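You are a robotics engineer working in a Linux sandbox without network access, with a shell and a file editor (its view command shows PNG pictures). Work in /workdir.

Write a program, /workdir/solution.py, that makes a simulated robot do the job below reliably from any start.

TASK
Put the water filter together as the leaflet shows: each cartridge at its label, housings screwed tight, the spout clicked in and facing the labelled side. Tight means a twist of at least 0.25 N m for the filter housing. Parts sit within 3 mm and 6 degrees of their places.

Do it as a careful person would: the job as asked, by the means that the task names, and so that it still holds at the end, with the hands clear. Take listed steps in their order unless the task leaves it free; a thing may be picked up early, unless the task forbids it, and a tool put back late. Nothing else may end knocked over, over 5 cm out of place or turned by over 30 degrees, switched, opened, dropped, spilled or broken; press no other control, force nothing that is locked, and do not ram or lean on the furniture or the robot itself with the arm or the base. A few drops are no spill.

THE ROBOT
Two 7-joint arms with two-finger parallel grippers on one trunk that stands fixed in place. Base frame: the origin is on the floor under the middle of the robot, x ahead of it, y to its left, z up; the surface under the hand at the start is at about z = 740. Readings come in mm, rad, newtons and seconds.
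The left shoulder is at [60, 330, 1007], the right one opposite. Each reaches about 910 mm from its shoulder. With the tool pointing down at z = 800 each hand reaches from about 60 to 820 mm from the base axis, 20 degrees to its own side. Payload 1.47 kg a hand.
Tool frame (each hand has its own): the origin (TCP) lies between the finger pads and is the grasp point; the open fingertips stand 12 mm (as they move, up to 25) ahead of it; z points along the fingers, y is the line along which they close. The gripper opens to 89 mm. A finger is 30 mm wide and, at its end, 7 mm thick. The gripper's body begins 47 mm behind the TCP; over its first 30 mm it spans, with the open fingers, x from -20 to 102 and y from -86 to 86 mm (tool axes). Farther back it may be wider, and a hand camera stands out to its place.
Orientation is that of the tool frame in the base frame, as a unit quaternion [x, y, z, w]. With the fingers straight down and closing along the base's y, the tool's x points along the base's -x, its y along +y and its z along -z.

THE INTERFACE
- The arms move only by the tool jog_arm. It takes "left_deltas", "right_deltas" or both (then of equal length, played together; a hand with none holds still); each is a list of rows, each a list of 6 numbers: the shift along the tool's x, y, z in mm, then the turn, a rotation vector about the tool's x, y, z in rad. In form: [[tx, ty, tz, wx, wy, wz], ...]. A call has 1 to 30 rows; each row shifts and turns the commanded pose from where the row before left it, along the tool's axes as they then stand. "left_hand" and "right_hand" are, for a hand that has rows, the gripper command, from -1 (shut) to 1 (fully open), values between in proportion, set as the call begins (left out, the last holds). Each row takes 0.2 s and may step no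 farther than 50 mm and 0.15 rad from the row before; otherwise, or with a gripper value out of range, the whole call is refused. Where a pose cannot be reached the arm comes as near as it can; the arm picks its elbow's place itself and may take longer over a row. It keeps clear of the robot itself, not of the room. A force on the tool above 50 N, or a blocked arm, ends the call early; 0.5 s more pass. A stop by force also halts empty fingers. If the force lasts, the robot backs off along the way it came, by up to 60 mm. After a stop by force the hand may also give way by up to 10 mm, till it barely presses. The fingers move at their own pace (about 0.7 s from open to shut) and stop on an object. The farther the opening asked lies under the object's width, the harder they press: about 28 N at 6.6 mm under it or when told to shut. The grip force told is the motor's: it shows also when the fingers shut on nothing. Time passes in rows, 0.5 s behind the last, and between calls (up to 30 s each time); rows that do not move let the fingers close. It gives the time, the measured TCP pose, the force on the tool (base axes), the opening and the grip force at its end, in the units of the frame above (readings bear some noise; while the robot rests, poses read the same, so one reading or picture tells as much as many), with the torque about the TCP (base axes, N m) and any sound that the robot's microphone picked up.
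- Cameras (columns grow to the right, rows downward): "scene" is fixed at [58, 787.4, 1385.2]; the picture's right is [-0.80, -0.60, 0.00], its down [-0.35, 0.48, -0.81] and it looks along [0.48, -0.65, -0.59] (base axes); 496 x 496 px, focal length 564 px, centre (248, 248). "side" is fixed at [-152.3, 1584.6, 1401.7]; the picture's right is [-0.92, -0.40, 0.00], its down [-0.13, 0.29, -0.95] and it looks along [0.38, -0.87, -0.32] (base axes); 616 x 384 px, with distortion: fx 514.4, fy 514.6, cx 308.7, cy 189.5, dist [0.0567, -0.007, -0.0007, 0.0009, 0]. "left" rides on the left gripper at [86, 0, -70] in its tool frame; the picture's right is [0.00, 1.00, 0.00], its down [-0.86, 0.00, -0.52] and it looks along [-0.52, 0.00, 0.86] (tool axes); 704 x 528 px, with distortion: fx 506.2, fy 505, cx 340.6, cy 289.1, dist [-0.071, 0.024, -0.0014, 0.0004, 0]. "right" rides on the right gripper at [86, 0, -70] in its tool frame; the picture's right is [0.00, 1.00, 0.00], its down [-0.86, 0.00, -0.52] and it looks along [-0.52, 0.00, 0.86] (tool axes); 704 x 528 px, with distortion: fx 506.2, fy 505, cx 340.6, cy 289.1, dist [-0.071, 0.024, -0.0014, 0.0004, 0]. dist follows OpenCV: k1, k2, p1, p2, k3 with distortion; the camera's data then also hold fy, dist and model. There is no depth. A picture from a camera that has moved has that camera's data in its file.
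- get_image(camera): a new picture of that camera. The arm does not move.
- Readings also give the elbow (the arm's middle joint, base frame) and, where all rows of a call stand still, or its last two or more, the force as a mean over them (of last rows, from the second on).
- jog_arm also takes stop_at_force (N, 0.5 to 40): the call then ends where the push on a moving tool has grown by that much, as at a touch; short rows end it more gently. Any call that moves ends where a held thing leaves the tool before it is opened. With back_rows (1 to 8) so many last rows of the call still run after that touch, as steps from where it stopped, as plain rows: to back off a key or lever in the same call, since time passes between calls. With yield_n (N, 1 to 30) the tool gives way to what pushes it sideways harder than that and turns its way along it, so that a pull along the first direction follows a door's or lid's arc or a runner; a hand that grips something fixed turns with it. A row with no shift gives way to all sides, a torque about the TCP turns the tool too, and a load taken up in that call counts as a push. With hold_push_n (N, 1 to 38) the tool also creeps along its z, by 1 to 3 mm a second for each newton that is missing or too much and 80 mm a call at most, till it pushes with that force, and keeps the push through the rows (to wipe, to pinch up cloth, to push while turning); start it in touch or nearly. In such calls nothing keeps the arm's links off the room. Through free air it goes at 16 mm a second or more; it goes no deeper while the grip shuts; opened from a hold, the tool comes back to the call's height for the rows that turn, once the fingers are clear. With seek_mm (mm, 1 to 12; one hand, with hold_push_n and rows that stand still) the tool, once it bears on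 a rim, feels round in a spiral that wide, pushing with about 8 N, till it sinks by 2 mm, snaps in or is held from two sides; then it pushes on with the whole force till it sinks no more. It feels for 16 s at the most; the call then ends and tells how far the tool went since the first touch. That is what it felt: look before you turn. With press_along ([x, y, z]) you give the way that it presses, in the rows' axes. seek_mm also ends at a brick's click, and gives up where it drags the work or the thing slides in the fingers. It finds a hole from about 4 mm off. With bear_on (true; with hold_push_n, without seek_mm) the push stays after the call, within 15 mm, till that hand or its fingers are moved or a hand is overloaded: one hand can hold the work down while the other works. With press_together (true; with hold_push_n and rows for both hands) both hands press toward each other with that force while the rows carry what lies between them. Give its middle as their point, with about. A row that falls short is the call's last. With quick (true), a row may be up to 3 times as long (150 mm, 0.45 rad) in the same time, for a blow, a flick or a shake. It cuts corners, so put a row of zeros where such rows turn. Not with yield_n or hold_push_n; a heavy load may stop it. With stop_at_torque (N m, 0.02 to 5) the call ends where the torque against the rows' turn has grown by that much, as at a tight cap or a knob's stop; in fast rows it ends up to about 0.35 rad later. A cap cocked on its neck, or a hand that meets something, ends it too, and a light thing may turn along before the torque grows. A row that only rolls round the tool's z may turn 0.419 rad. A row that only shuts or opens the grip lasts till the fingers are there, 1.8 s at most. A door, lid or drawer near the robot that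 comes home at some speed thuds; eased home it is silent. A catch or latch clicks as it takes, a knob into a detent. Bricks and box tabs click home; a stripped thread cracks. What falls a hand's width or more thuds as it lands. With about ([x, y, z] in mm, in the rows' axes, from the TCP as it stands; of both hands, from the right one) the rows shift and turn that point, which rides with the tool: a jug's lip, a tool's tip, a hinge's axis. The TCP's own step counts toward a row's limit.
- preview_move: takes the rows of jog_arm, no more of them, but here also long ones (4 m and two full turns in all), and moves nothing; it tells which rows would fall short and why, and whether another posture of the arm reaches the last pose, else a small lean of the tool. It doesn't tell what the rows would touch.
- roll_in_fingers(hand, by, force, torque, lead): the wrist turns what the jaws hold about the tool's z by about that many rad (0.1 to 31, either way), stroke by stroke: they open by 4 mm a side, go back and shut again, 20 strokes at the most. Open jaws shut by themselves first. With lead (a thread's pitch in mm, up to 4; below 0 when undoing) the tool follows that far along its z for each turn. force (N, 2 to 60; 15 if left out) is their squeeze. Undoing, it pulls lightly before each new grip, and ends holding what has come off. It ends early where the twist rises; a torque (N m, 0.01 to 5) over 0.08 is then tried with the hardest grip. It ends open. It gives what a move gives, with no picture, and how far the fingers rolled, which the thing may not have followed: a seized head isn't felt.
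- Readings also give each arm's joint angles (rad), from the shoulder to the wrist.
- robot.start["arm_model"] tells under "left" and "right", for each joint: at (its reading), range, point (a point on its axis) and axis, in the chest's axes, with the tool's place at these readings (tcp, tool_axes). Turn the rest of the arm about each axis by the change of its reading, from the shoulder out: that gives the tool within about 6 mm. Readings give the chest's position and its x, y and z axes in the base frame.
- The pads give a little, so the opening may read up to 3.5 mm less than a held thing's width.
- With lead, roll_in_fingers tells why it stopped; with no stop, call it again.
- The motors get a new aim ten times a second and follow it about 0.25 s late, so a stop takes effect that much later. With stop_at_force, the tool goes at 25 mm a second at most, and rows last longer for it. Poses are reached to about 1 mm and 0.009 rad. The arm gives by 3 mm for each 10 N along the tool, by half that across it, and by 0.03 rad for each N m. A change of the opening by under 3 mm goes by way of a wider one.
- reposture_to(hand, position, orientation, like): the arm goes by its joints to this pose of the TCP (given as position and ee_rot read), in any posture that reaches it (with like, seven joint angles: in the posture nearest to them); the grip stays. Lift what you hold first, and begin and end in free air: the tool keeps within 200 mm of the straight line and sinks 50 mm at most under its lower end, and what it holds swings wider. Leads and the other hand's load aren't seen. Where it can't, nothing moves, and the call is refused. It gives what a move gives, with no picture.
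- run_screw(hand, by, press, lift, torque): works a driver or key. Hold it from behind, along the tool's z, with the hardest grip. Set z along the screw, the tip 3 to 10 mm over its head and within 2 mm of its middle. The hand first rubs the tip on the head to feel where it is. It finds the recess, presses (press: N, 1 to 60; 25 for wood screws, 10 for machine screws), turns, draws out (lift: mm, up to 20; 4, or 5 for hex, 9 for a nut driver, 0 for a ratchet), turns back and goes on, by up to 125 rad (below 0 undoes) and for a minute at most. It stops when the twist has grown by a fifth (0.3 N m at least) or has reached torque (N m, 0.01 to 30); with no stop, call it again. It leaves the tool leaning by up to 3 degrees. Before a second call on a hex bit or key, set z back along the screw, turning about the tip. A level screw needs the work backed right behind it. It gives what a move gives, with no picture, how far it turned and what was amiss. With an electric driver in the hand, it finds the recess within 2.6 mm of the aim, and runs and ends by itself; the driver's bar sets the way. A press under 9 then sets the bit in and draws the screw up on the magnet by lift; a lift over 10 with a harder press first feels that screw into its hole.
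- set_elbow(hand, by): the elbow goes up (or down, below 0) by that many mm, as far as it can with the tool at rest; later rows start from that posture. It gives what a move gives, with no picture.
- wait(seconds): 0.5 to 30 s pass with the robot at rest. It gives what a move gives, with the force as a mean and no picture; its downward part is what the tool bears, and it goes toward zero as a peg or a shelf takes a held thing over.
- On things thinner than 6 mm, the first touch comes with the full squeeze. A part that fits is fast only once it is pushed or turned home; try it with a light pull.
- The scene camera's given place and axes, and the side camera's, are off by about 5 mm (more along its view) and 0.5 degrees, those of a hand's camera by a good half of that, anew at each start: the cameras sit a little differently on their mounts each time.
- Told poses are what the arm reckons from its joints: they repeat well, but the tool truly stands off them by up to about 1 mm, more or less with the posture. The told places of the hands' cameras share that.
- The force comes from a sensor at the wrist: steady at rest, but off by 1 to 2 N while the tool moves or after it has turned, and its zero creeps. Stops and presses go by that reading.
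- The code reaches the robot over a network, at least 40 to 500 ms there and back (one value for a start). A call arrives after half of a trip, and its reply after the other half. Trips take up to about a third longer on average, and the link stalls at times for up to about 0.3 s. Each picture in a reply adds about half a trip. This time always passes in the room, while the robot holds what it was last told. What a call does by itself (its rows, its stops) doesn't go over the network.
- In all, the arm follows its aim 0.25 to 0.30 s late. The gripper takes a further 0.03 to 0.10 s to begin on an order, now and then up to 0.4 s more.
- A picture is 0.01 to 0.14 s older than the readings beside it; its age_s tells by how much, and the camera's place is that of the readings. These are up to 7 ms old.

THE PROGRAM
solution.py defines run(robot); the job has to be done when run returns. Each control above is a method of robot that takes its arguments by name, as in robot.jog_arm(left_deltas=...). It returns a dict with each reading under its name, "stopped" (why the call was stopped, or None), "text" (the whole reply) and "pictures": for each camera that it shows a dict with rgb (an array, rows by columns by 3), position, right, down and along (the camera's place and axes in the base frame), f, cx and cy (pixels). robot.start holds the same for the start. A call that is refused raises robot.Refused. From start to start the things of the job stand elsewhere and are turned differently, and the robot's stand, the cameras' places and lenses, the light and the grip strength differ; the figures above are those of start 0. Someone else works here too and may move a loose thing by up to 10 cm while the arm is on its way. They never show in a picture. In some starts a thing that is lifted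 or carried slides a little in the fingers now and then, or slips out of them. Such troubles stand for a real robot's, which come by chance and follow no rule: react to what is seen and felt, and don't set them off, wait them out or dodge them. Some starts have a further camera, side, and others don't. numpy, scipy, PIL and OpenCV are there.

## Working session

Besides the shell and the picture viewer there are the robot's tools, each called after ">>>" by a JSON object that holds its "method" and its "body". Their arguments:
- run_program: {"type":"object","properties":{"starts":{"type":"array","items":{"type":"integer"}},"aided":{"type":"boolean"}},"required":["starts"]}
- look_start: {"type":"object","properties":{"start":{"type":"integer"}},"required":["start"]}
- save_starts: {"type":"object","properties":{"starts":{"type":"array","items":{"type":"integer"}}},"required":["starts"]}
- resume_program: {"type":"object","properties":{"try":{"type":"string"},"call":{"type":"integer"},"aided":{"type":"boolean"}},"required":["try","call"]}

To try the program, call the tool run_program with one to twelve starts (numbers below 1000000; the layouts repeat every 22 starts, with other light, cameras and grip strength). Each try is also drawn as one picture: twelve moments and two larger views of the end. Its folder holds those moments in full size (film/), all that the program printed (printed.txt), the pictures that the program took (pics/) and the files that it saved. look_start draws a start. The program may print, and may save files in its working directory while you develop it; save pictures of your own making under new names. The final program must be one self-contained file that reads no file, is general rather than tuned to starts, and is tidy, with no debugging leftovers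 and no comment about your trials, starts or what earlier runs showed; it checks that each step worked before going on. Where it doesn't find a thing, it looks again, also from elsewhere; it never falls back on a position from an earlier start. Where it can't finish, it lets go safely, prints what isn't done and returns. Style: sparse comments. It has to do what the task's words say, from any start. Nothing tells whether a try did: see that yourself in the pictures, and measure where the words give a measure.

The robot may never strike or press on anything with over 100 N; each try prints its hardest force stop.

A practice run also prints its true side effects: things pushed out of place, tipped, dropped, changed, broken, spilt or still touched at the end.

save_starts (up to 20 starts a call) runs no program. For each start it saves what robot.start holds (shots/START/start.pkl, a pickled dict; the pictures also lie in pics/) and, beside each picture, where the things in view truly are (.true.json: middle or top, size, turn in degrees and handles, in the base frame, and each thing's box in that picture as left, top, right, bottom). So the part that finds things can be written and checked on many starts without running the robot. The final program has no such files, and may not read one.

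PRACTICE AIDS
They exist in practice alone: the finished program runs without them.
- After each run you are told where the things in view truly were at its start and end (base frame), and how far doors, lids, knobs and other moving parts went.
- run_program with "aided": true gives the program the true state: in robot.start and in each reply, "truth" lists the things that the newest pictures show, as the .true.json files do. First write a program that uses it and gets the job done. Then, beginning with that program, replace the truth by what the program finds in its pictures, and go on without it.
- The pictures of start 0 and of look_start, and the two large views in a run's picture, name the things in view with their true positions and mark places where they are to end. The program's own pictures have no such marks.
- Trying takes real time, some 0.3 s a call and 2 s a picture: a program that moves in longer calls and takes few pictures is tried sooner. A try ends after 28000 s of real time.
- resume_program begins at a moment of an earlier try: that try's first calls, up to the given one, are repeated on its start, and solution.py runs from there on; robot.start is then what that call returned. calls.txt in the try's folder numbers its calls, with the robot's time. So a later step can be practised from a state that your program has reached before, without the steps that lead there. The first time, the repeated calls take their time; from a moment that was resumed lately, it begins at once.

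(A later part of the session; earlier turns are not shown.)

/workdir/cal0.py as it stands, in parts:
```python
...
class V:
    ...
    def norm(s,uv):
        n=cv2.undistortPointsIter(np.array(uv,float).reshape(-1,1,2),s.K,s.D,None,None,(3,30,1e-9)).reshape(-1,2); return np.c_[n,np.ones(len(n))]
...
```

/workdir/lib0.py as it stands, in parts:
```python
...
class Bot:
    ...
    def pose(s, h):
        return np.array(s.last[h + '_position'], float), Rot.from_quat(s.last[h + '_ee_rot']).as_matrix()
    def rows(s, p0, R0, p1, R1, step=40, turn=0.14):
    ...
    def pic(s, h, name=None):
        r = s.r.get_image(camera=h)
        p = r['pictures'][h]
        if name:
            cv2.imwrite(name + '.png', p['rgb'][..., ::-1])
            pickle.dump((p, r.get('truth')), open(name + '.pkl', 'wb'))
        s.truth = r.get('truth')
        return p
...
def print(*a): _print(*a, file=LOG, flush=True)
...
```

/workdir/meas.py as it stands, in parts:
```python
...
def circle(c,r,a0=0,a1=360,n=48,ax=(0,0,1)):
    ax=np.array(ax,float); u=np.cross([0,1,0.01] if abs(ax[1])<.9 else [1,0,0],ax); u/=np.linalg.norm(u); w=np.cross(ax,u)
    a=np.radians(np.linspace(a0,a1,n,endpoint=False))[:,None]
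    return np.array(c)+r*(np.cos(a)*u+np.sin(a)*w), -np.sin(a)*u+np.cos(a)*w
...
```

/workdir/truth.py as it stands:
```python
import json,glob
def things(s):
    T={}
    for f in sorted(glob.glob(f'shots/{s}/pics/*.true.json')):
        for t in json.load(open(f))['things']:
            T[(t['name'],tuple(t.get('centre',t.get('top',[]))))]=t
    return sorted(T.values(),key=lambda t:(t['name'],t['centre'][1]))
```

```bash
cd /workdir; mkdir -p src; cat > src/a_base.py <<'E'
"""Assembles the water filter: seals, cartridges, bungs, housings, spout. Lengths are in mm."""
from functools import cached_property
from itertools import product

import cv2
import numpy as np
from numpy.linalg import inv, norm
from scipy.ndimage import gaussian_filter1d, maximum_filter1d
from scipy.spatial.transform import Rotation

X, Y, Z = np.eye(3)
DEG = np.pi / 180
HANDS = ("left", "right")


class Setback(Exception):
    """A step did not work out and may be tried again."""


def unit(v):
    return v / np.maximum(norm(v, axis=-1, keepdims=True), 1e-9)


def shift(v):
    pose = np.eye(4)
    pose[:3, 3] = v
    return pose


def turn(rotvec, about=np.zeros(3)):
    pose = np.eye(4)
    pose[:3, :3] = Rotation.from_rotvec(rotvec).as_matrix()
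    pose[:3, 3] = about - pose[:3, :3] @ about
    return pose


def apply(pose, points):
    return np.asarray(points) @ pose[:3, :3].T + pose[:3, 3]


def rotvec_of(pose):
    return Rotation.from_matrix(pose[:3, :3]).as_rotvec()


def heading(v):
    return np.arctan2(v[1], v[0])


def lattice(*axes):
    return np.stack(np.meshgrid(*axes, indexing="ij"), -1).reshape(-1, len(axes)).astype(float)


def ring(count):
    angle = np.linspace(0, 2 * np.pi, count, endpoint=False)
    return np.c_[np.cos(angle), np.sin(angle), 0 * angle]


E
cat > src/b_shapes.py <<'E'
# ---------------------------------------------------------------- shapes


class Shape:
    """A rigid thing, made of pieces in its own frame (origin under its foot, z up).

    drums and sleeves (see-through) are (x, radius, low, high), rims are (x, radius, height),
    tubes are (centre line, radius), and a slab is (half length, half width, height).
    """

    def __init__(self, drums=(), sleeves=(), rims=(), tubes=(), slab=None):
        self.drums, self.sleeves, self.rims = list(drums), list(sleeves), list(rims)
        self.tubes, self.slab = list(tubes), slab

    def joined(self, other, x, z):
        def moved(pieces):
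            return [(p[0] + x, p[1], *np.add(p[2:], z)) for p in pieces]

        tubes = [(line + (x, 0, z), r) for line, r in other.tubes]
        return Shape(self.drums + moved(other.drums), self.sleeves + moved(other.sleeves),
                     self.rims + moved(other.rims), self.tubes + tubes, self.slab)

    def outline(self, eye, spacing):
        """Points and tangents of the edges that show from eye."""
        points, tangents = [], []

        def add_line(a, b):
            count = max(2, int(norm(b - a) / spacing))
            points.append(a + np.outer(np.arange(0.5, count) / count, b - a))
            tangents.append(np.tile(unit(b - a), (count, 1)))

        rims = list(self.rims)
        for x, r, low, high in self.drums + self.sleeves:
            towards = (eye - x * X) * (1, 1, 0)
            cos = r / max(norm(towards), 1e-6)
            for side in (1, -1) if cos < 0.9 else ():
                edge = x * X + r * unit(cos * towards + side * np.sqrt(1 - cos**2) * np.cross(Z, towards))
                add_line(edge + low * Z, edge + high * Z)
        for x, r, low, high in self.drums:
            rims += [(x, r, low), (x, r, high)]
        for x, r, z in rims:
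            spokes = ring(max(10, int(2 * np.pi * r / spacing)))
            points.append(spokes * r + (x, 0, z))
            tangents.append(np.cross(Z, spokes))
        for line, r in self.tubes:
            along = unit(np.gradient(line, axis=0))[::int(spacing)]
            line = line[::int(spacing)]
            across = r * unit(np.cross(along, line - eye))
            points += [line + across, line - across]
            tangents += [along, along]
        if self.slab:
            corners = np.array([(1, 1, 1), (-1, 1, 1), (-1, -1, 1), (1, -1, 1)]) * self.slab - 0.7 * Z
            for i in range(4):
                add_line(corners[i - 1], corners[i])
        points, tangents = np.vstack(points), np.vstack(tangents)
        shown = ~self.hides(points, eye)
        return points[shown], tangents[shown]

    def hides(self, points, eye, grow=-0.2):
        hidden = np.zeros(len(points), bool)
        ray = eye - points + 1e-6
        for x, r, low, high in self.drums:
            start = points[:, :2] - (x, 0)
            ends = (np.array([[low - grow], [high + grow]]) - points[:, 2]) / ray[:, 2]
            first, last = ends.min(0).clip(0, 1), ends.max(0).clip(0, 1)
            t = (-(start * ray[:, :2]).sum(1) / (ray[:, :2] ** 2).sum(1)).clip(first, last)
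            hidden |= (last > first) & (norm(start + t[:, None] * ray[:, :2], axis=1) < r + grow)
        return hidden

    def distance(self, points):
        """Signed distance of points from the surface."""
        def outside(excess):
            return norm(excess.clip(0), axis=1) + excess.max(1).clip(None, 0)

        found = [outside(np.c_[norm(points[:, :2] - (x, 0), axis=1) - r,
                               np.maximum(low - points[:, 2], points[:, 2] - high)])
                 for x, r, low, high in self.drums + self.sleeves]
        found += [norm(points[:, None] - line[::5], axis=2).min(1) - r for line, r in self.tubes]
        if self.slab:
            found.append(outside(np.c_[abs(points[:, :2]), points[:, 2]] - self.slab))
        return np.min(found, 0)

    @cached_property
    def skin(self):
        points = [ring(24) * r + (x, 0, z) for x, r, low, high in self.drums + self.sleeves
                  for z in np.linspace(low, high, 2 + int((high - low) / 25))]
        points += [line[::5] + r * d for line, r in self.tubes for d in (X, -X, Y, -Y, Z, -Z)]
        return np.vstack(points)


def spout_line():
    bend = np.linspace(0, np.pi, 118)
    return np.vstack([np.outer(np.arange(58, 158), Z),
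                      np.c_[37.5 * (1 - np.cos(bend)), 0 * bend, 158 + 37.5 * np.sin(bend)],
                      np.outer(np.arange(157, 146, -1), Z) + 75 * X])


BOSSES, SOCKET = (-110, -25, 60), 125
BOARD = Shape(slab=(430, 160, 8))
BASE = Shape(drums=[d for x in BOSSES for d in ((x, 24.6, 32, 49.5), (x, 8, 49.5, 66))] + [(SOCKET, 12, 32, 55.5)],
             rims=[(x, r, 70) for x in BOSSES for r in (3.9, 6)], slab=(155, 48, 32))
SEAL = Shape(tubes=[(27 * ring(170) + 2 * Z, 2)])
CARTRIDGE = Shape(drums=[(0, 20.8, 0.3, 104.7)], rims=[(0, 9.4, 0), (0, 9.4, 105)])
BUNG = Shape(drums=[(0, 7.7, 1, 12), (0, 16.9, 12, 16), (0, 6.9, 16, 29.6)])
HOUSING = Shape(drums=[(0, 29.2, 0, 18), (0, 29.1, 122, 141)], sleeves=[(0, 28.3, 18, 122)])
SPOUT = Shape(drums=[(0, 5.5, 0, 22), (0, 10, 22, 50), (75, 6.5, 134, 146)], tubes=[(spout_line(), 5.5)])


E
cat > src/c_vision.py <<'E'
# ---------------------------------------------------------------- vision

OPEN = 88.8


def fingertip(opening):
    """How far the fingertips stand ahead of the TCP; they swing on 55 mm links."""
    return np.sqrt(55**2 - (35.5 - (OPEN - opening) / 2) ** 2) - 30


def finger_points(opening):
    """Points on the finger at +y, in the tool frame."""
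    sections = ((0, 8), (6, 9), (14, 10), (22, 13), (32, 15), (44, 24), (60, 40))
    return np.vstack([lattice(np.linspace(-15.5, 15.5, 5), (opening / 2, opening / 2 + thick),
                              [fingertip(opening) - back]) for back, thick in sections])


class Fingers:
    """The outline of the open fingers in the hand's own camera."""

    LINES = (((-10, 44.4, 10.0), (11, 44.4, 10.0)), ((-14, 44.4, 4), (-14, 44.4, -10)),
             ((16, 52.0, 9), (16, 53.3, -4)), ((16, 55.5, -9), (16, 56.5, -20)),
             ((15, 47.2, 12), (15, 50.5, 12)))

    def outline(self, eye, spacing):
        lines = [np.multiply(line, (1, side, 1)) for line in self.LINES for side in (1, -1)]
        return (np.vstack([np.linspace(a, b, 8) for a, b in lines]),
                np.repeat([unit(b - a) for a, b in lines], 8, axis=0))


def camera_pose(picture):
    axes = np.c_[picture["right"], picture["down"], picture["along"]]
    return shift(picture["position"]) @ turn(rotvec_of(axes))


class View:
    """A picture of a hand camera, with the poses of the camera and its tool."""

    def __init__(self, picture, pose, tool, opening=None, white=None):
        self.pose, self.tool, self.eye = pose, tool, pose[:3, 3]
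        self.focal = np.array([picture["f"], picture.get("fy", picture["f"])])
        self.centre = np.array([picture["cx"], picture["cy"]])
        self.lens = picture.get("dist", np.zeros(5))
        self.rgb = picture["rgb"].astype(np.float32)
        self.white = white
        self.open = np.zeros(self.rgb.shape[:2], np.uint8)
        self.open[5:-5, 5:-5] = 1
        for side in () if opening is None else (1, -1):
            finger = self.project(apply(tool, finger_points(opening) * (1, side, 1)))
            hull = cv2.convexHull(finger.astype(np.int32))
            cv2.fillConvexPoly(self.open, hull, 0)
            cv2.polylines(self.open, [hull], True, 0, 9)

    def project(self, points):
        local = (points - self.eye) @ self.pose[:3, :3]
        x, y = np.moveaxis((local[..., :2] / local[..., 2:].clip(1)).clip(-1.5, 1.5), -1, 0)
        k1, k2, p1, p2, k3 = self.lens
        r2 = x * x + y * y
        radial = 1 + r2 * (k1 + r2 * (k2 + r2 * k3)) + 2 * p1 * y + 2 * p2 * x
        return np.stack([x * radial + p2 * r2, y * radial + p1 * r2], -1) * self.focal + self.centre

    def index(self, pixels):
        rows, columns = self.open.shape
        pixels = np.rint(pixels).astype(int)
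        return pixels[..., 1].clip(0, rows - 1), pixels[..., 0].clip(0, columns - 1)

    def trace(self, shape, pose, spacing, others=()):
        """The shape's visible edge points, with their pixels and their normals in the picture."""
        points, tangents = shape.outline(apply(inv(pose), self.eye), spacing)
        points, tangents = apply(pose, points), tangents @ pose[:3, :3].T
        for other in others:
            back = inv(other.pose)
            shown = ~other.shape.hides(apply(back, points), apply(back, self.eye), 1)
            points, tangents = points[shown], tangents[shown]
        pixels = self.project(points)
        return points, pixels, unit(self.project(points + 0.1 * tangents) - pixels)[:, ::-1] * (1, -1)

    @cached_property
    def colour(self):
        """Log of red/green, of blue/green and of brightness, against the picture's white."""
        red, green, blue = cv2.split(np.log(cv2.GaussianBlur(self.rgb, (0, 0), 1.3) + 4))
        colour = np.dstack([red - green, blue - green, green])
        bright = colour[green >= np.percentile(green[green < 5.5], 85)]
        if self.white is None:
            self.white = np.median(bright[bright[:, 2] < 5.5, :2], 0)
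        return colour - np.float32([*self.white, np.median(bright[:, 2])])

    @cached_property
    def slopes(self):
        """Colour gradients at a fine and at a coarse scale."""
        image = np.log(self.rgb + 25)
        return [[cv2.Sobel(cv2.GaussianBlur(image, (0, 0), blur), -1, *d, scale=1 / 8) for d in ((1, 0), (0, 1))]
                for blur in (0.9, 3.5)]

    @cached_property
    def grain(self):
        return max(float(np.median(norm(self.slopes[0][0], axis=2))), 0.003)

    @cached_property
    def edge_maps(self):
        """For eight directions, how surely a sharp edge lies near each pixel."""
        (gx, gy), (wide_x, wide_y) = self.slopes
        maps = []
        for c, s, _ in ring(16)[:8].astype(np.float32):
            edge = (norm(c * gx + s * gy, axis=2) - 1.5 * norm(c * gy - s * gx, axis=2)
                    - 0.7 * norm(c * wide_x + s * wide_y, axis=2))
            edge = cv2.blur(edge.clip(0), (3, 3))
            edge = edge**2 / (edge**2 + (1.5 * self.grain) ** 2)
            maps.append(cv2.blur(cv2.dilate(edge, np.ones((3, 3))), (5, 5)))
        return np.array(maps)

    def edge_profiles(self, pixels, normals, offsets):
        """The strength of edges that cross each normal, at the given offsets along it."""
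        at = (pixels[:, None] + normals[:, None] * offsets[:, None]).astype(np.float32)
        sideways = (normals[:, None, ::-1] * (1.5, -1.5)).astype(np.float32)
        gx, gy = (sum(cv2.remap(g, at + k * sideways, None, cv2.INTER_CUBIC) for k in (-1, 0, 1)) / 3
                  for g in self.slopes[0])
        c, s = normals.T[:, :, None, None]
        strength = norm(c * gx + s * gy, axis=2) - 1.5 * norm(c * gy - s * gx, axis=2)
        return strength.clip(0) / self.grain * self.open[self.index(at)]


def freedom(shifts, turns=(0, 0, 0), frame=np.eye(4)):
    """Twists that span the given play (mm, degrees) along and about the axes of frame."""
    twists = np.diag(np.r_[shifts, np.multiply(turns, DEG)]) @ np.kron(np.eye(2), frame[:3, :3].T)
    return twists[twists.any(1)]


def fit(shape, pose, views, play, pivot, others=(), focus=None):
    """Moves pose within play until the outline lies on edges; also gives the share of it that does."""
    rng = np.random.default_rng(0)
    start, state, share = pose, np.zeros(len(play)), 0.0
    for scope in (1, 0.25, 0, 0):
        traces = []
        for view in views:
            points, pixels, normals = view.trace(shape, pose, 2, others)
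            shown = view.open[view.index(pixels)] > 0
            moves = play[:, None, :3] + np.cross(play[:, None, 3:], points - pivot - state @ play[:, :3])
            gains = 100 * ((view.project(points + 0.01 * moves) - pixels) * normals).sum(2).T
            if shown.any():
                traces.append((view, points[shown], pixels[shown], normals[shown], gains[shown]))
        if sum(len(t[1]) for t in traces) < 20:
            return pose, 0.0
        points, gains = np.vstack([t[1] for t in traces]), np.vstack([t[4] for t in traces])
        span = int(min(70, 4 + 1.5 * scope * norm(gains, axis=1).max()))
        offsets = np.arange(-span, span + 0.25, 0.5)
        strength = np.vstack([t[0].edge_profiles(t[2], t[3], offsets) for t in traces])
        peaks = np.where(strength >= maximum_filter1d(strength, 7), strength, 0)
        peaks = (peaks - 1.5).clip(0) / (peaks + 3)
        peaks[:, [0, -1]] = 0
        rows = np.arange(len(points))
        weight = np.ones(len(points)) if focus is None else np.where(norm((points - focus)[:, :2], axis=1) < 35, 1, 0.2)

        step, spread = np.zeros(len(play)), 0.6 * scope
        while scope:
            blur = max(1.5, 0.3 * spread * np.median(norm(gains, axis=1)))
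            near = gaussian_filter1d(maximum_filter1d(peaks, int(blur) | 1), blur)
            tries = step + spread * np.vstack([0 * step, rng.normal(size=(1200, len(play)))])
            at = np.rint(2 * (tries @ gains.T + span)).astype(int).clip(0, len(offsets) - 1)
            step = tries[np.argmax(near[rows, at] @ weight / (1 + 0.03 * ((state + tries) ** 2).sum(1)))]
            spread *= 0.5
            if spread * np.median(norm(gains, axis=1)) < 0.6:
                break

        at = np.argmax(peaks * np.exp(-((offsets - (gains @ step)[:, None]) / 2) ** 2), 1).clip(1, len(offsets) - 2)
        before, top, after = (strength[rows, at + k] for k in (-1, 0, 1))
        seen = offsets[at] + (0.25 * (after - before) / (2 * top - before - after).clip(1e-6)).clip(-0.25, 0.25)
        for _ in range(5):
            trust = 0.3 * weight * peaks[rows, at] / (1 + ((seen - gains @ step) / 1.5) ** 2) ** 2
            step = np.linalg.solve((gains.T * trust) @ gains + 4 * np.eye(len(play)), gains.T @ (trust * seen) - 4 * state)
        share = np.average((abs(seen - gains @ step) < 1.5) & (peaks[rows, at] > 0.15), weights=weight)
        state = state + step
        twist = state @ play
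        pose = shift(twist[:3]) @ turn(twist[3:], pivot) @ start
    return pose, share


def scan(shape, rests, views, spots, floor, core=None, tint=None, others=()):
    """Poses, best first, at which the shape may rest near the given spots (60 mm apart)."""
    steps = lattice(np.arange(-28, 30, 4), np.arange(-28, 30, 4), [0])
    found = []
    for spot, rest in product(spots, rests):
        places = spot + steps
        places[:, 2] = floor(places)
        pose = shift(places.mean(0)) @ rest
        moves = (places - places.mean(0))[:, None]
        tinted, count, watching = 0, 0.3, []
        for view in views:
            at = view.index(view.project(apply(pose, core) + moves))
            if view.open[at].any():
                watching.append(view)
                tinted = tinted + (tint(*np.moveaxis(view.colour[at], -1, 0)) * view.open[at]).mean(1)
                count = count + view.open[at].mean(1)
        likely = np.flatnonzero(tinted / count > 0.3)
        if not len(likely):
            continue
        edged, shown = 0, 0.3
        for view in watching:
            points, _, normals = view.trace(shape, pose, 8)
            way = np.rint(np.arctan2(normals[:, 1], normals[:, 0]) * 8 / np.pi).astype(int) % 8
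            at = view.index(view.project(points + moves[likely]))
            edged = edged + (view.edge_maps[(way, *at)] * view.open[at]).mean(1)
            shown = shown + view.open[at].mean(1)
        score = edged / shown * np.sqrt(tinted / count)[likely]
        found.append((score.max(), shift(places[likely[score.argmax()]]) @ rest))
    return sorted(found, key=lambda f: -f[0])


E
cat > dev.py <<'E'
import glob as _g
exec(''.join(open(f).read() for f in sorted(_g.glob('/workdir/src/[a-y]_*.py'))))
import pickle, time
np.set_printoptions(precision=2, suppress=True, linewidth=200)
def draw(view, items, img=None):
    I = view.rgb[..., ::-1].astype(np.uint8).copy() if img is None else img
    for shape, pose, *c in items:
        for p in view.trace(shape, pose, 3)[1]:
            cv2.circle(I, (int(p[0] * 16), int(p[1] * 16)), 12, c[0] if c else (0, 0, 255), -1, cv2.LINE_AA, 4)
    return I
E
cat > tmp/a.py <<'E'
from dev import *
from scipy.optimize import least_squares
MOUNT=shift([86,0,-70])@turn([-.426,-.426,1.5291])
pics=[pickle.load(open(f'shots/{i}/start.pkl','rb'))['pictures'][h] for i in range(40) for h in HANDS]
F=Fingers(); L=np.array(F.LINES,float)
dirs=np.array([[0,0,1],[1,0,0],[0,1,0],[0,1,0],[.7,0,.7]])
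for it in range(4):
    F.LINES=L; S=[];Q=[];RES=[]
    for p in pics:
        v=View(p,MOUNT,np.eye(4))
        T,q=fit(F,np.eye(4),[v],freedom((4,4,7),(.5,.5,.5),MOUNT),MOUNT[:3,3])
        c=inv(MOUNT)@inv(T)@MOUNT; S.append(np.r_[c[:3,3],rotvec_of(c)*1e3]);Q.append(q)
        P,uv,n=v.trace(F,T,2); off=np.arange(-8,8.01,.1); s=v.edge_profiles(uv,n,off); e=uv+n*off[s.argmax(1)][:,None]
        _,uv0,n0=v.trace(F,np.eye(4),2)
        RES.append((off[s.argmax(1)],((e-uv0)*n0).sum(1)))
    S=np.array(S);RES=np.array(RES)
    print('mean',S.mean(0),'std',S.std(0),'q',np.sort(Q)[[0,1,2,40]],'s14',S[28],S[29])
    d=np.median(RES[:,0],0)+np.mean(RES[:,1]-RES[:,0],0)
    tgt=uv0+n0*d[:,None]
    def mk(x):
        M=L.copy(); M[:,0]+=dirs*x[:5,None]; M[:,1]+=dirs*x[5:,None]; return M
    def res(x):
        F.LINES=mk(x); return ((v.trace(F,np.eye(4),2)[1]-tgt)*n0).sum(1)
    r=least_squares(res,np.zeros(10)); L=mk(r.x)
print(np.round(L,2).tolist()); print(r.fun.reshape(10,8).mean(1))
E
time ./py tmp/a.py
```

```text
mean [-0.33 -1.57 -2.93  0.45 -0.3  -0.29] std [1.63 1.8  3.11 0.9  1.08 1.81] q [0.36 0.38 0.44 0.58] s14 [ 1.17 -1.96 -5.13  0.39  0.01 -0.84] [ 0.57 -1.74 -2.14  0.41  0.27  0.29]
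mean [-0.56  0.03  0.61 -0.16 -0.47 -0.27] std [1.7  1.62 3.23 0.81 1.45 2.21] q [0.45 0.5  0.51 0.82] s14 [-4.96  0.35  0.79 -0.35 -2.18  3.69] [-0.52  0.32  3.57 -0.15 -0.73  0.67]
mean [-0.47  0.05  0.08 -0.04 -0.37 -0.31] std [1.51 1.66 3.21 0.84 1.32 2.29] q [0.49 0.51 0.54 0.83] s14 [-2.21  1.34  5.74 -0.2  -0.45  2.9 ] [-0.56  0.29  2.88  0.03 -0.42  0.76]
mean [-0.52 -0.   -0.06 -0.05 -0.47 -0.42] std [1.45 1.65 3.18 0.82 1.24 2.3 ] q [0.45 0.47 0.5  0.84] s14 [-2.2   1.27  5.58 -0.31 -0.58  2.86] [-0.55  0.25  2.71  0.21 -0.48  0.75]
[[[-10.0, 44.4, 10.99], [11.0, 44.4, 11.05]], [[-14.79, 44.4, 4.0], [-15.93, 44.4, -10.0]], [[16.0, 50.8, 9.0], [16.0, 50.8, -4.0]], [[16.0, 51.7, -9.0], [16.0, 51.82, -20.0]], [[14.19, 47.2, 11.19], [14.16, 50.5, 11.16]]]
[ 2.36  2.36  1.7   1.7  -2.3  -2.3  -1.97 -1.97  0.09  0.09]
real	0m20.685s
user	0m27.791s
sys	0m1.767s
```

```bash
cd /workdir; python3 - <<'E'
import re
s=open('src/c_vision.py').read()
a=s.index("    LINES = "); b=s.index("    def outline(self, eye, spacing):\n        lines")
s=s[:a]+'''    LINES = (((-10, 44.4, 11), (11, 44.4, 11)), ((-14.8, 44.4, 4), (-15.9, 44.4, -10)),
             ((16, 50.8, 9), (16, 50.8, -4)), ((16, 51.7, -9), (16, 51.8, -20)),
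             ((14.2, 47.2, 11.2), (14.2, 50, 11.2)))

'''+s[b:]
a=s.index("def scan(")
s=s[:a]+'''def scan(kind, rests, views, low, high, floor):
    """Scored poses, best first, at which a part of this kind may rest between two corners of the table."""
    pitch, tile = 4, 15
    xs, ys = (np.arange(low[i], high[i], pitch) for i in (0, 1))
    places = lattice(xs, ys, [0])
    places[:, 2] = floor(places)
    places = places.reshape(len(xs), len(ys), 3)
    tints = [kind.tint(*cv2.split(view.colour)) * view.open for view in views]

    @cache
    def tinted_at(height):
        spots = [view.index(view.project(places + height * Z)) for view in views]
        return (sum(tint[at] for tint, at in zip(tints, spots))
                / (0.2 + sum(view.open[at] for view, at in zip(views, spots))))

    found = []
    for rest in rests:
        tinted = np.mean([np.roll(tinted_at(round(z)), (-round(x / pitch), -round(y / pitch)), (0, 1))
                          for x, y, z in apply(rest, kind.core)], 0)
        for i, j in product(range(0, len(xs), tile), range(0, len(ys), tile)):
            window = np.s_[i:i + tile, j:j + tile]
            likely = tinted[window] > 0.3
            if not likely.any():
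                continue
            here = places[window][likely]
            pose, moves = shift(here.mean(0)) @ rest, here - here.mean(0)
            edged, shown = 0, 0.3
            for view in views:
                if view.open[view.index(view.project(apply(pose, kind.core)))].any():
                    points, _, normals = view.trace(kind.shape, pose, 8)
                    way = np.rint(heading(normals.T) * 8 / np.pi).astype(int) % 8
                    at = view.index(view.project(points + moves[:, None]))
                    edged = edged + (view.edge_maps[(way, *at)] * view.open[at]).mean(1)
                    shown = shown + view.open[at].mean(1)
            score = edged / shown * np.sqrt(tinted[window][likely])
            found.append((score.max(), shift(here[score.argmax()]) @ rest))
    return sorted(found, key=lambda f: -f[0])


'''
open('src/c_vision.py','w').write(s)
s=open('src/a_base.py').read()
s=s.replace("from functools import cached_property","from dataclasses import dataclass\nfrom functools import cache, cached_property")
open('src/a_base.py','w').write(s)
E
cat > src/d_kinds.py <<'E'
# ---------------------------------------------------------------- parts


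@dataclass(eq=False)
class Kind:
    name: str
    shape: Shape
    length: float
    width: float
    core: list
    tint: callable
    standing: list
    lying: list


def tipped(middle, tilt, height, step, sweep=360):
    return [shift(height * Z) @ turn(yaw * DEG * Z) @ turn(tilt * DEG * Y) @ shift(-middle * Z)
            for yaw in np.arange(0, sweep, step)]


def is_dark(red, blue, light):
    return (light < -0.85) & (red > -0.11) & (red < 0.3)


def is_near_dark(red, blue, light):
    return cv2.dilate((light < cv2.blur(light, (21, 21)) - 0.3).astype(np.uint8), np.ones((5, 5))) > 0


def cartridge(name, tint):
    return Kind(name + " cartridge", CARTRIDGE, 105, 41.5, np.outer((15, 40, 65, 90), Z), tint,
                [np.eye(4)], tipped(52.5, 90, 20.7, 6, 180))


SEALS = Kind("seal", SEAL, 4, 58, 27 * ring(12) + 2 * Z, is_near_dark, [shift(8 * Z)], [np.eye(4)])
CARTRIDGES = [cartridge("sediment", lambda r, b, l: (r > -0.025) & (r < 0.25) & (r - b > 0.035) & (l > -0.95)),
              cartridge("carbon", is_dark),
              cartridge("mineral", lambda r, b, l: (r > 0.22) & (r - b > 0.45))]
BUNGS = Kind("bung", BUNG, 30, 13.9, np.vstack([10 * ring(4) + 14 * Z, 22 * Z]), lambda r, b, l: b - r > 0.35,
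             [np.eye(4)], tipped(14, 60, 15.5, 20))
HOUSINGS = Kind("housing", HOUSING, 144, 58.8, np.outer((35, 55, 75, 95), Z), lambda r, b, l: b - r > 0.02,
                [np.eye(4)], tipped(72, 90, 29.3, 5, 180))
SPOUTS = Kind("spout", SPOUT, 201, 10, [(75, 0, 139)], is_dark,
              [turn(yaw * DEG * Z) @ shift((-75, 0, 3)) for yaw in range(0, 360, 5)], [])


@dataclass(eq=False)
class Thing:
    shape: Shape
    pose: np.ndarray
    kind: Kind = None

    @property
    def axis(self):
        return self.pose[:3, 2]

    @property
    def middle(self):
        return apply(self.pose, self.kind.length / 2 * Z)

    def distance(self, points):
        return self.shape.distance(apply(inv(self.pose), points))


E
cat > tmp/a.py <<'E'
from dev import *
from truth import things
import sys
MOUNT=shift([86,0,-70])@turn([-.426,-.426,1.5291])
KN={'housing seal':SEALS,'sediment cartridge':CARTRIDGES[0],'carbon cartridge':CARTRIDGES[1],'mineral cartridge':CARTRIDGES[2],'cartridge bung':BUNGS,'filter housing':HOUSINGS}
for i in map(int,sys.argv[1:]):
    s=pickle.load(open(f'shots/{i}/start.pkl','rb')); T=things(i)
    by=[t for t in T if t['name']=='filter base'][0]['centre'][1]
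    floor=lambda P:740+8*((abs(P[:,0]-613)<160)&(abs(P[:,1]-by)<430))
    views=[]
    for h in HANDS:
        p=s['pictures'][h]
        F,q=fit(Fingers(),np.eye(4),[View(p,MOUNT,np.eye(4))],freedom((4,4,7),(.5,.5,.5),MOUNT),MOUNT[:3,3])
        tool=camera_pose(p)@inv(MOUNT)
        views.append(View(p,tool@inv(F)@MOUNT,tool,OPEN))
    for n,k in KN.items():
        t0=time.time()
        f=scan(k,k.standing+k.lying,views,(260,-500),(800,720),floor)
        out=[];keep=[]
        for sc,P in f:
            m=Thing(k.shape,P,k).middle
            if any(norm(m-q)<25 for q in keep): continue
            keep.append(m)
            P2,sh=fit(k.shape,P,views,freedom((5,5,2),(0,0,4 if P[2,2]<.9 else 0)),m)
            e=min(norm(Thing(k.shape,P2,k).middle-t['centre']) for t in T if t['name']==n)
            out.append(f"{sc:.2f}/{sh:.2f}:{e:.0f}")
            if len(keep)>(4 if 'cartridge' != n[-9:] else 2): break
        print(i,k.name[:8],f'{time.time()-t0:.1f}s',' '.join(out))
E
./py tmp/a.py 0 6 8 19
```

```text
0 seal 0.9s 0.75/0.92:3 0.73/0.93:3 0.70/0.79:3 0.36/0.85:277 0.22/0.35:369
0 sediment 3.6s 0.47/0.79:2 0.35/0.47:416 0.35/0.44:42
0 carbon c 1.2s 0.52/0.92:3 0.36/0.63:966 0.32/0.47:653
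0 mineral  0.3s 0.63/0.84:2 0.33/0.45:45 0.24/0.47:47
0 bung 0.2s 0.55/0.73:3 0.19/0.52:11 0.09/0.15:25
0 housing 4.3s 0.54/0.82:3 0.45/0.75:5 0.35/0.85:3 0.28/0.29:83 0.28/0.37:76
6 seal 0.6s 0.73/0.98:3 0.70/1.00:10 0.69/0.91:2 0.45/0.71:153 0.43/0.61:295
6 sediment 2.0s 0.34/0.65:453 0.32/0.34:553 0.28/0.47:789
6 carbon c 0.7s 0.24/0.40:708 0.23/0.30:501 0.23/0.42:759
6 mineral  0.4s 0.60/0.87:2 0.40/0.49:44 0.29/0.41:19
6 bung 0.2s 0.57/0.68:5 0.54/0.73:4 0.34/0.98:1 0.10/0.19:15
6 housing 9.2s 0.52/0.86:2 0.45/0.78:1 0.44/0.69:1 0.39/0.40:278 0.39/0.52:279
8 seal 0.7s 0.79/0.96:1 0.78/0.95:1 0.70/0.99:1 0.38/0.50:276 0.35/0.55:184
8 sediment 5.3s 0.54/0.87:1 0.39/0.53:514 0.38/0.46:772
8 carbon c 1.9s 0.64/0.95:1 0.45/0.60:44 0.35/0.45:713
8 mineral  0.3s 0.59/0.74:1 0.33/0.32:44 0.29/0.47:47
8 bung 0.3s 0.57/0.68:2 0.51/0.78:2 0.13/0.23:25
8 housing 3.9s 0.44/0.75:1 0.40/0.85:1 0.31/0.37:66 0.27/0.36:152 0.26/0.31:69
19 seal 0.7s 0.80/0.94:2 0.71/0.94:3 0.68/0.95:11 0.45/0.94:251 0.44/0.86:280
19 sediment 4.2s 0.47/0.67:485 0.43/0.61:444 0.38/0.57:536
19 carbon c 1.1s 0.30/0.41:423 0.29/0.40:766 0.26/0.45:513
19 mineral  0.5s 0.60/0.90:1 0.28/0.29:34 0.23/0.40:94
19 bung 0.2s 0.46/0.73:3 0.35/0.72:4 0.11/0.43:9 0.06/0.13:25
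19 housing 7.5s 0.57/0.76:1 0.49/0.75:2 0.42/0.68:1 0.33/0.42:73 0.33/0.44:60
```

```bash
cd /workdir; cat > src/e_arm.py <<'E'
# ---------------------------------------------------------------- arms

DOWN = np.diag([-1.0, 1, -1, 1])
MOUNT = shift((86, 0, -70)) @ turn((-0.426, -0.426, 1.5291))
UPPER_ARM, FOREARM, FULL_REACH = 297.7, 351.2, 640
ROLL_LIMIT = 2.85


def tool_pose(at, yaw, lean=0.0):
    """Fingers down, turned by yaw; a positive lean lowers the camera's side."""
    return shift(at) @ turn(yaw * Z) @ turn(-lean * Y) @ DOWN


def at_height(pose, height):
    return shift((height - pose[2, 3]) * Z) @ pose


@cache
def body_points(opening):
    """Points on the hand behind its fingers, with some room to spare, in the tool frame."""
    knuckles = max(62, 48 + opening / 2)
    return np.vstack([lattice((-25, 0, 25), np.linspace(-knuckles, knuckles, 7), (-44, -80)),
                      lattice((62, 85, 108), (-30, 0, 30), [-42]),
                      lattice((50, 85, 122), (-30, 0, 30), (-75, -110)),
                      lattice([-85], (-28, 28), (-95, -150))]
                     + [ring(10) * (46, 58, 0) - back * Z for back in range(75, 300, 36)])


class Arm:
    def __init__(self, robot, name):
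        self.robot, self.name = robot, name
        self.side = 1 if name == "left" else -1
        self.shoulder = np.array([60, 330 * self.side, 1007.0])
        self.mount, self.white = MOUNT, None
        self.biases = [np.zeros(3)]
        self.reading = robot.start
        self.aim = self.pose

    @property
    def pose(self):
        position = self.reading[self.name + "_position"] + np.median(self.biases, 0)
        return shift(position) @ turn(Rotation.from_quat(self.reading[self.name + "_ee_rot"]).as_rotvec())

    @property
    def opening(self):
        return self.reading[self.name + "_opening"]

    @property
    def roll(self):
        return self.side * self.reading[self.name + "_joint angles"][6]

    def look(self):
        picture = self.robot.get_image(camera=self.name)["pictures"][self.name]
        tool = camera_pose(picture) @ inv(MOUNT)
        self.biases.append(tool[:3, 3] - self.reading[self.name + "_position"])
        return View(picture, tool @ self.mount, tool, self.opening, self.white)

    def calibrate(self, views):
        """Finds how the camera sits from the open fingers in its views, and gives the views anew."""
        close = [View(view.picture, MOUNT, np.eye(4)) for view in views]
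        error, share = fit(Fingers(), np.eye(4), close, freedom((4, 4, 7), (0.5, 0.5, 0.5), MOUNT), MOUNT[:3, 3])
        if share > 0.4:
            self.mount = inv(error) @ MOUNT
        self.white = np.median([view.white for view in views], 0)
        return [View(view.picture, view.tool @ self.mount, view.tool, OPEN, self.white) for view in views]

    def posture(self, pose):
        """The wrist, the elbow and the last joint's angle for a tool pose, with the elbow up."""
        along = pose[:3, 2]
        wrist = neck = pose[:3, 3] - 247 * along - self.shoulder
        hinge = unit(np.cross(Z, pose[:3, 3] - 120 * along - self.shoulder))
        for _ in range(3):
            outward = unit(np.cross(along, hinge))
            wrist = neck - 76 * outward
            span = norm(wrist)
            rise = np.arcsin(wrist[2] / span) + np.arccos(
                np.clip((UPPER_ARM**2 + span**2 - FOREARM**2) / (2 * UPPER_ARM * span), -1, 1))
            elbow = UPPER_ARM * (np.cos(rise) * unit(wrist * (1, 1, 0)) + np.sin(rise) * Z)
            across = unit(np.cross(Z, wrist))
            hinge = np.cross(wrist - elbow + 0.226 * np.cross(across, wrist - elbow), along)
            hinge = unit(hinge) * np.sign(hinge @ across)
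        roll = np.arctan2(np.cross(pose[:3, 0], outward) @ along, pose[:3, 0] @ outward)
        return wrist + self.shoulder, elbow + self.shoulder, roll

    def strain(self, pose):
        """0 for an easy pose, more near the arm's limits, and infinite beyond them."""
        wrist, _, roll = self.posture(pose)
        span, near = norm(wrist - self.shoulder), norm((wrist - self.shoulder)[:2])
        if span > FULL_REACH or near < 150 or wrist[0] < 150 or abs(roll) > ROLL_LIMIT:
            return np.inf
        return max(0, span - 610) / 15 + max(0, 240 - near) / 30 + max(0, abs(roll) - 2.6) * 6

    def sweep(self, start, end, step=45):
        """Poses that lead straight from start to end, turning the way that the wrist allows."""
        swing = np.cross(start[:3, 2], end[:3, 2])
        swing = unit(swing) * np.arctan2(norm(swing), start[:3, 2] @ end[:3, 2])
        twist = rotvec_of(inv(turn(swing) @ start) @ end)[2]
        way = end[:3, 3] - start[:3, 3]

        def between(twist, parts):
            return [shift(t * way) @ turn(t * swing, start[:3, 3]) @ start @ turn(t * twist * Z) for t in parts]

        def winding(twist):
            return abs(np.unwrap([self.posture(pose)[2] for pose in between(twist, np.linspace(0, 1, 7))])).max()

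        if abs(twist) + norm(swing) > 0.15 or norm(way[:2]) > 40:
            twist = min((twist, twist - np.copysign(2 * np.pi, twist), twist + np.copysign(2 * np.pi, twist)),
                        key=lambda t: max(winding(t), 3.3))
        pace = max(norm(way) / step, np.hypot(twist, norm(swing)) / 0.14)
        strides = np.r_[0.4, np.ones(int(pace + 0.2)), 0.4] if pace > 1 else np.ones(1)
        return between(twist, np.cumsum(strides) / strides.sum())

    def rows(self, start, poses):
        steps = [inv(a) @ b for a, b in zip([start] + poses, poses)]
        return [np.r_[step[:3, 3], rotvec_of(step)].tolist() for step in steps]

    def path(self, waypoints, step=45):
        return [pose for a, b in zip([self.aim] + waypoints, waypoints) for pose in self.sweep(a, b, step)]

    def can_follow(self, waypoints):
        path = self.path(waypoints)
        picked = [path[i] for i in np.unique(np.linspace(0, len(path) - 1, 30).astype(int))]
        try:
            reply = self.robot.preview_move(**{self.name + "_deltas": self.rows(self.aim, picked)})
        except self.robot.Refused:
            return True
        return "short" not in reply["text"]

    def jog(self, rows, opening=None, **options):
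        """Plays rows and tells why they were stopped, if they were."""
        if opening is not None:
            options[self.name + "_hand"] = float(np.clip(2 * opening / OPEN - 1, -1, 1))
        for first in range(0, len(rows), 30):
            batch = rows[first:first + 30]
            self.reading = self.robot.jog_arm(**{self.name + "_deltas": batch}, **options)
            for row in batch:
                self.aim = self.aim @ shift(row[:3]) @ turn(row[3:])
            error = inv(self.aim) @ self.pose
            if self.reading["stopped"] or norm(error[:3, 3]) > 3 or norm(rotvec_of(error)) > 0.02:
                self.aim = self.pose
            else:
                self.aim = self.aim @ shift(0.3 * error[:3, 3]) @ turn(0.3 * rotvec_of(error))
            if self.reading["stopped"]:
                return self.reading["stopped"]
        return None

    def move(self, *waypoints, opening=None, step=45):
        stopped = self.jog(self.rows(self.aim, self.path(list(waypoints), step)), opening)
        if stopped or norm((self.pose - waypoints[-1])[:3, 3]) > 15:
            raise Setback(f"the {self.name} arm did not get where it was sent ({stopped or 'out of reach'})")

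    def feel(self, goal, force=5, step=5):
        """Goes slowly toward goal and tells whether it touched something on the way."""
        return bool(self.jog(self.rows(self.aim, self.path([goal], step)), stop_at_force=force))

    def settle(self, goal, point=np.zeros(3)):
        """Goes to goal, and trims until a point that rides with the tool is well placed."""
        self.move(goal, step=15)
        for _ in range(2):
            error = apply(goal, point) - apply(self.pose, point)
            if norm(error[:2]) < 0.8:
                break
            self.move(shift(0.7 * error) @ self.aim)

    def grip(self, opening):
        self.jog([[0.0] * 6], opening)


E
cat > src/f_scene.py <<'E'
# ---------------------------------------------------------------- the scene

TABLE = 740
WORK_AREA = (250, -560), (800, 760)


class Scene:
    """What lies where, as last seen."""

    def __init__(self):
        self.base = self.board = None
        self.loose = []

    def floor(self, points):
        if self.board is None:
            return np.full(len(points), TABLE + BOARD.slab[2])
        on_board = (abs(apply(inv(self.board.pose), points)[:, :2]) < BOARD.slab[:2]).all(1)
        return self.board.pose[2, 3] + BOARD.slab[2] * on_board

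    def backdrop(self, points):
        """The height of the leaflet, which leans back behind the board, or else of the floor."""
        along, behind, _ = apply(inv(self.board.pose), points).T
        return self.floor(points) + (abs(along) < 225) * (1.4 * (behind - 165)).clip(0, 280)

    def ceiling(self, points, margin):
        """The height of the tallest thing under each point, loose things taken as wider by margin."""
        height = self.backdrop(points + 15 * self.board.pose[:3, 1])
        for thing in self.loose + [self.base]:
            skin = apply(thing.pose, thing.shape.skin)
            spare = 40 if thing is self.base else margin
            near = KDTree(skin[:, :2]).query(points[:, :2], distance_upper_bound=spare)[0] < spare
            height = np.maximum(height, near * skin[:, 2].max())
        return height

    def room(self, arm, pose, opening, part=None):
        """The least gap between the hand and anything else, save between its fingers and part."""
        fingers = apply(pose, np.vstack([finger_points(opening), finger_points(opening) * (1, -1, 1)]))
        wrist, elbow, _ = arm.posture(pose)
        joints = np.linspace(wrist, elbow, 5)[:3, None] + 60 * np.vstack([ring(6), -Z])
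        body = np.vstack([apply(pose, body_points(opening)), *joints])
        hand = np.vstack([fingers, body])
        gaps = [thing.distance(body if thing is part else hand).min() for thing in self.loose + [self.base]]
        return min(*gaps, 6 * (hand[:, 2] - self.backdrop(hand)).min())

    def seat(self, x, z, yaw=0.0):
        return self.base.pose @ shift((x, 0, z)) @ turn(yaw * Z)

    def find(self, kind, views, count, area=WORK_AREA):
        """Up to count parts of this kind that are not known yet."""
        found = []
        for rests in kind.standing, kind.lying:
            tried = []
            known = self.loose + found + [self.base] * (kind is not BASES)
            for score, pose in scan(kind, rests, views, *area, self.floor, known) if len(found) < count else ():
                part = Thing(kind.shape, pose, kind)
                if len(found) == count or len(tried) > count + 5 or score < 0.15:
                    break
                if any(norm(part.middle - middle) < 22 for middle in tried):
                    continue
                tried.append(part.middle)
                play = freedom((5, 5, 3), (0, 0, 0) if len(rests) == 1 else kind.sway)
                part.pose, share = fit(kind.shape, pose, views, play, part.middle, known)
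                skin = apply(part.pose, kind.shape.skin)
                if share > kind.proof and all(other.distance(skin).min() > -5 for other in known + found):
                    found.append(part)
        return found

    def find_base(self, views):
        self.loose = []
        found = self.find(BASES, views, 1)
        if not found:
            raise Setback("the filter base is not to be seen")
        self.base = found[0]
        guess = self.base.pose @ shift((0, 20, -BOARD.slab[2]))
        pose, _ = fit(BOARD, guess, views, freedom((25, 25, 0), (0, 0, 2)), guess[:3, 3])
        self.board = Thing(BOARD, pose)

    def read_labels(self, views):
        """The cartridge that belongs on each boss: its label has its colour."""
        colours = []
        for x in BOSSES:
            label = apply(self.base.pose, lattice(np.arange(x - 28, x + 29, 4), [-48], np.arange(8, 25, 2)))
            facing = [view for view in views if apply(inv(self.base.pose), view.eye)[1] < -120]
            spots = [view.index(view.project(label)) for view in facing]
            seen = [view.colour[at][view.open[at] > 0] for view, at in zip(facing, spots)]
            if not sum(map(len, seen)):
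                raise Setback("the labels are not to be seen")
            colours.append(np.median(np.vstack(seen), 0))
        red, blue, light = np.transpose(colours)
        orange = np.argmax(red - blue)
        black = min((i for i in range(3) if i != orange), key=lambda i: light[i])
        return [MINERAL if i == orange else CARBON if i == black else SEDIMENT for i in range(3)]

    def refit(self, thing, views, play, focus=None, others=()):
        """Updates where a thing is; tells whether it was seen, or gives None if it is out of sight."""
        others = [other for other in (*self.loose, self.base, *others) if other is not thing]
        whole = len(views[0].trace(thing.shape, thing.pose, 4)[0])
        shown = max(view.open[view.index(view.trace(thing.shape, thing.pose, 4, others)[1])].sum() for view in views)
        if shown < (0.4 if focus is None else 0.15) * whole:
            return None
        pose, share = fit(thing.shape, thing.pose, views, play, thing.middle if focus is None else focus, others, focus)
        if share > thing.kind.proof:
            thing.pose = pose
        return bool(share > thing.kind.proof)


E
python3 - <<'E'
s=open('src/c_vision.py').read()
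s=s.replace('''        self.pose, self.tool, self.eye = pose, tool, pose[:3, 3]
''','''        self.picture, self.pose, self.tool, self.eye = picture, pose, tool, pose[:3, 3]
''')
s=s.replace('''        self.white = white
''','''        if white is not None:
            self.white = white
''')
a=s.index("    @cached_property\n    def colour"); b=s.index("    @cached_property\n    def slopes")
s=s[:a]+'''    def cover(self, things):
        """A mask of the pixels that these things take up."""
        mask = np.zeros_like(self.open)
        for thing in things:
            for piece in thing.shape.pieces:
                cv2.fillConvexPoly(mask, cv2.convexHull(self.project(apply(thing.pose, piece)).astype(np.int32)), 1)
        return cv2.dilate(mask, np.ones((5, 5)))

    @cached_property
    def tones(self):
        red, green, blue = cv2.split(np.log(cv2.GaussianBlur(self.rgb, (0, 0), 1.3) + 4))
        return np.dstack([red - green, blue - green, green])

    @cached_property
    def brightest(self):
        tones = self.tones[::4, ::4][self.rgb[::4, ::4].max(2) < 250]
        return np.median(tones[tones[:, 2] >= np.percentile(tones[:, 2], 85)], 0)

    @cached_property
    def white(self):
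        return self.brightest[:2]

    @cached_property
    def colour(self):
        """Logs of red/green, of blue/green and of brightness, each against white."""
        return self.tones - np.float32([*self.white, self.brightest[2]])

'''+s[b:]
s=s.replace("def scan(kind, rests, views, low, high, floor):","def scan(kind, rests, views, low, high, floor, known):")
s=s.replace("tints = [kind.tint(*cv2.split(view.colour)) * view.open for view in views]","tints = [kind.tint(*cv2.split(view.colour)) * (view.open > view.cover(known)) * 1.0 for view in views]")
s=s.replace("def finger_points(opening):","@cache\ndef finger_points(opening):")
open('src/c_vision.py','w').write(s)
s=open('src/b_shapes.py').read()
a=s.index("    @cached_property\n    def skin"); b=s.index("def spout_line")
s=s[:a]+'''    @cached_property
    def pieces(self):
        """Surface points, in groups that are each about convex."""
        turned = [np.vstack([ring(24) * r + (x, 0, z) for z in np.linspace(low, high, 2 + int((high - low) / 25))])
                  for x, r, low, high in self.drums + self.sleeves]
        return turned + [np.vstack([line[i:i + 11:5] + r * d for d in (X, -X, Y, -Y, Z, -Z)])
                         for line, r in self.tubes for i in range(0, len(line), 10)]

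    @cached_property
    def skin(self):
        return np.vstack(self.pieces)


'''+s[b:]
open('src/b_shapes.py','w').write(s)
s=open('src/a_base.py').read()
s=s.replace("from scipy.spatial.transform","from scipy.spatial import KDTree\nfrom scipy.spatial.transform")
open('src/a_base.py','w').write(s)
s=open('src/d_kinds.py').read()
s=s.replace("    lying: list\n","    lying: list\n    sway: tuple = (0, 0, 5)\n    proof: float = 0.55\n")
a=s.index("CARTRIDGES = ["); b=s.index("BUNGS = ")
s=s[:a]+'''SEDIMENT = cartridge("sediment", lambda r, b, l: (r > -0.025) & (r < 0.25) & (r - b > 0.035) & (l > -0.95))
CARBON = cartridge("carbon", is_dark)
MINERAL = cartridge("mineral", is_orange)
'''+s[b:]
s=s.replace("def is_near_dark(","def is_orange(red, blue, light):\n    return (red > 0.22) & (red - blue > 0.45)\n\n\ndef is_near_dark(")
s=s.replace("for yaw in range(0, 360, 5)], [])","""for yaw in range(0, 360, 5)], [], (2, 2, 4), 0.45)
BASES = Kind("base", BASE, 70, 96, [(x, -48, 16) for x in BOSSES], lambda *colour: 3 * is_orange(*colour),
             [turn(yaw * DEG * Z) for yaw in range(0, 360, 2)], [], (0, 0, 1.5), 0.45)""")
open('src/d_kinds.py','w').write(s)
E
cat > e5.py <<'E'
import pickle
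def run(robot):
    log = open('log.txt', 'w')
    arms = [Arm(robot, h) for h in HANDS]
    by = [t for t in robot.start['truth'] if t['name'] == 'filter base'][0]['centre'][1]
    def park(a): return tool_pose((380, 330 * a.side, 1090), a.side * 45 * DEG, -10 * DEG)
    pics = []
    for a in arms:
        a.move(park(a))
    for a in arms:
        for x, y, yaw in ((400, 30, 10), (480, 230, 60), (500, 400 if a.side > 0 else 330, 90)):
            y = by + a.side * y
            az = a.side * heading(np.array([x, y, 0]) - a.shoulder)
            g = tool_pose((x, y, 1090), a.side * max(yaw * DEG, az + 0.45), -14 * DEG)
            a.move(g)
            v = a.look()
            print(a.name, a.roll, a.posture(a.pose), a.reading[a.name + '_elbow'], (a.pose - g)[:3, 3], (v.tool - g)[:3, 3], file=log)
            pics.append((a.name, v.picture))
        a.move(park(a))
    a = arms[0]
    for g in (tool_pose((500, 200, 900), 0.5), tool_pose((900, 200, 900), 0.5), tool_pose((500, 330, 900), -0.4)):
        r = robot.preview_move(left_deltas=a.rows(a.aim, [shift(Z) @ a.aim, g]))
        print({k: v for k, v in r.items() if k != 'truth'}, file=log)
    pickle.dump(pics, open('survey.pkl', 'wb'))
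E
cat src/[a-f]_*.py e5.py > solution.py; ./py -c "import dev"
```

```text
(no output)
```

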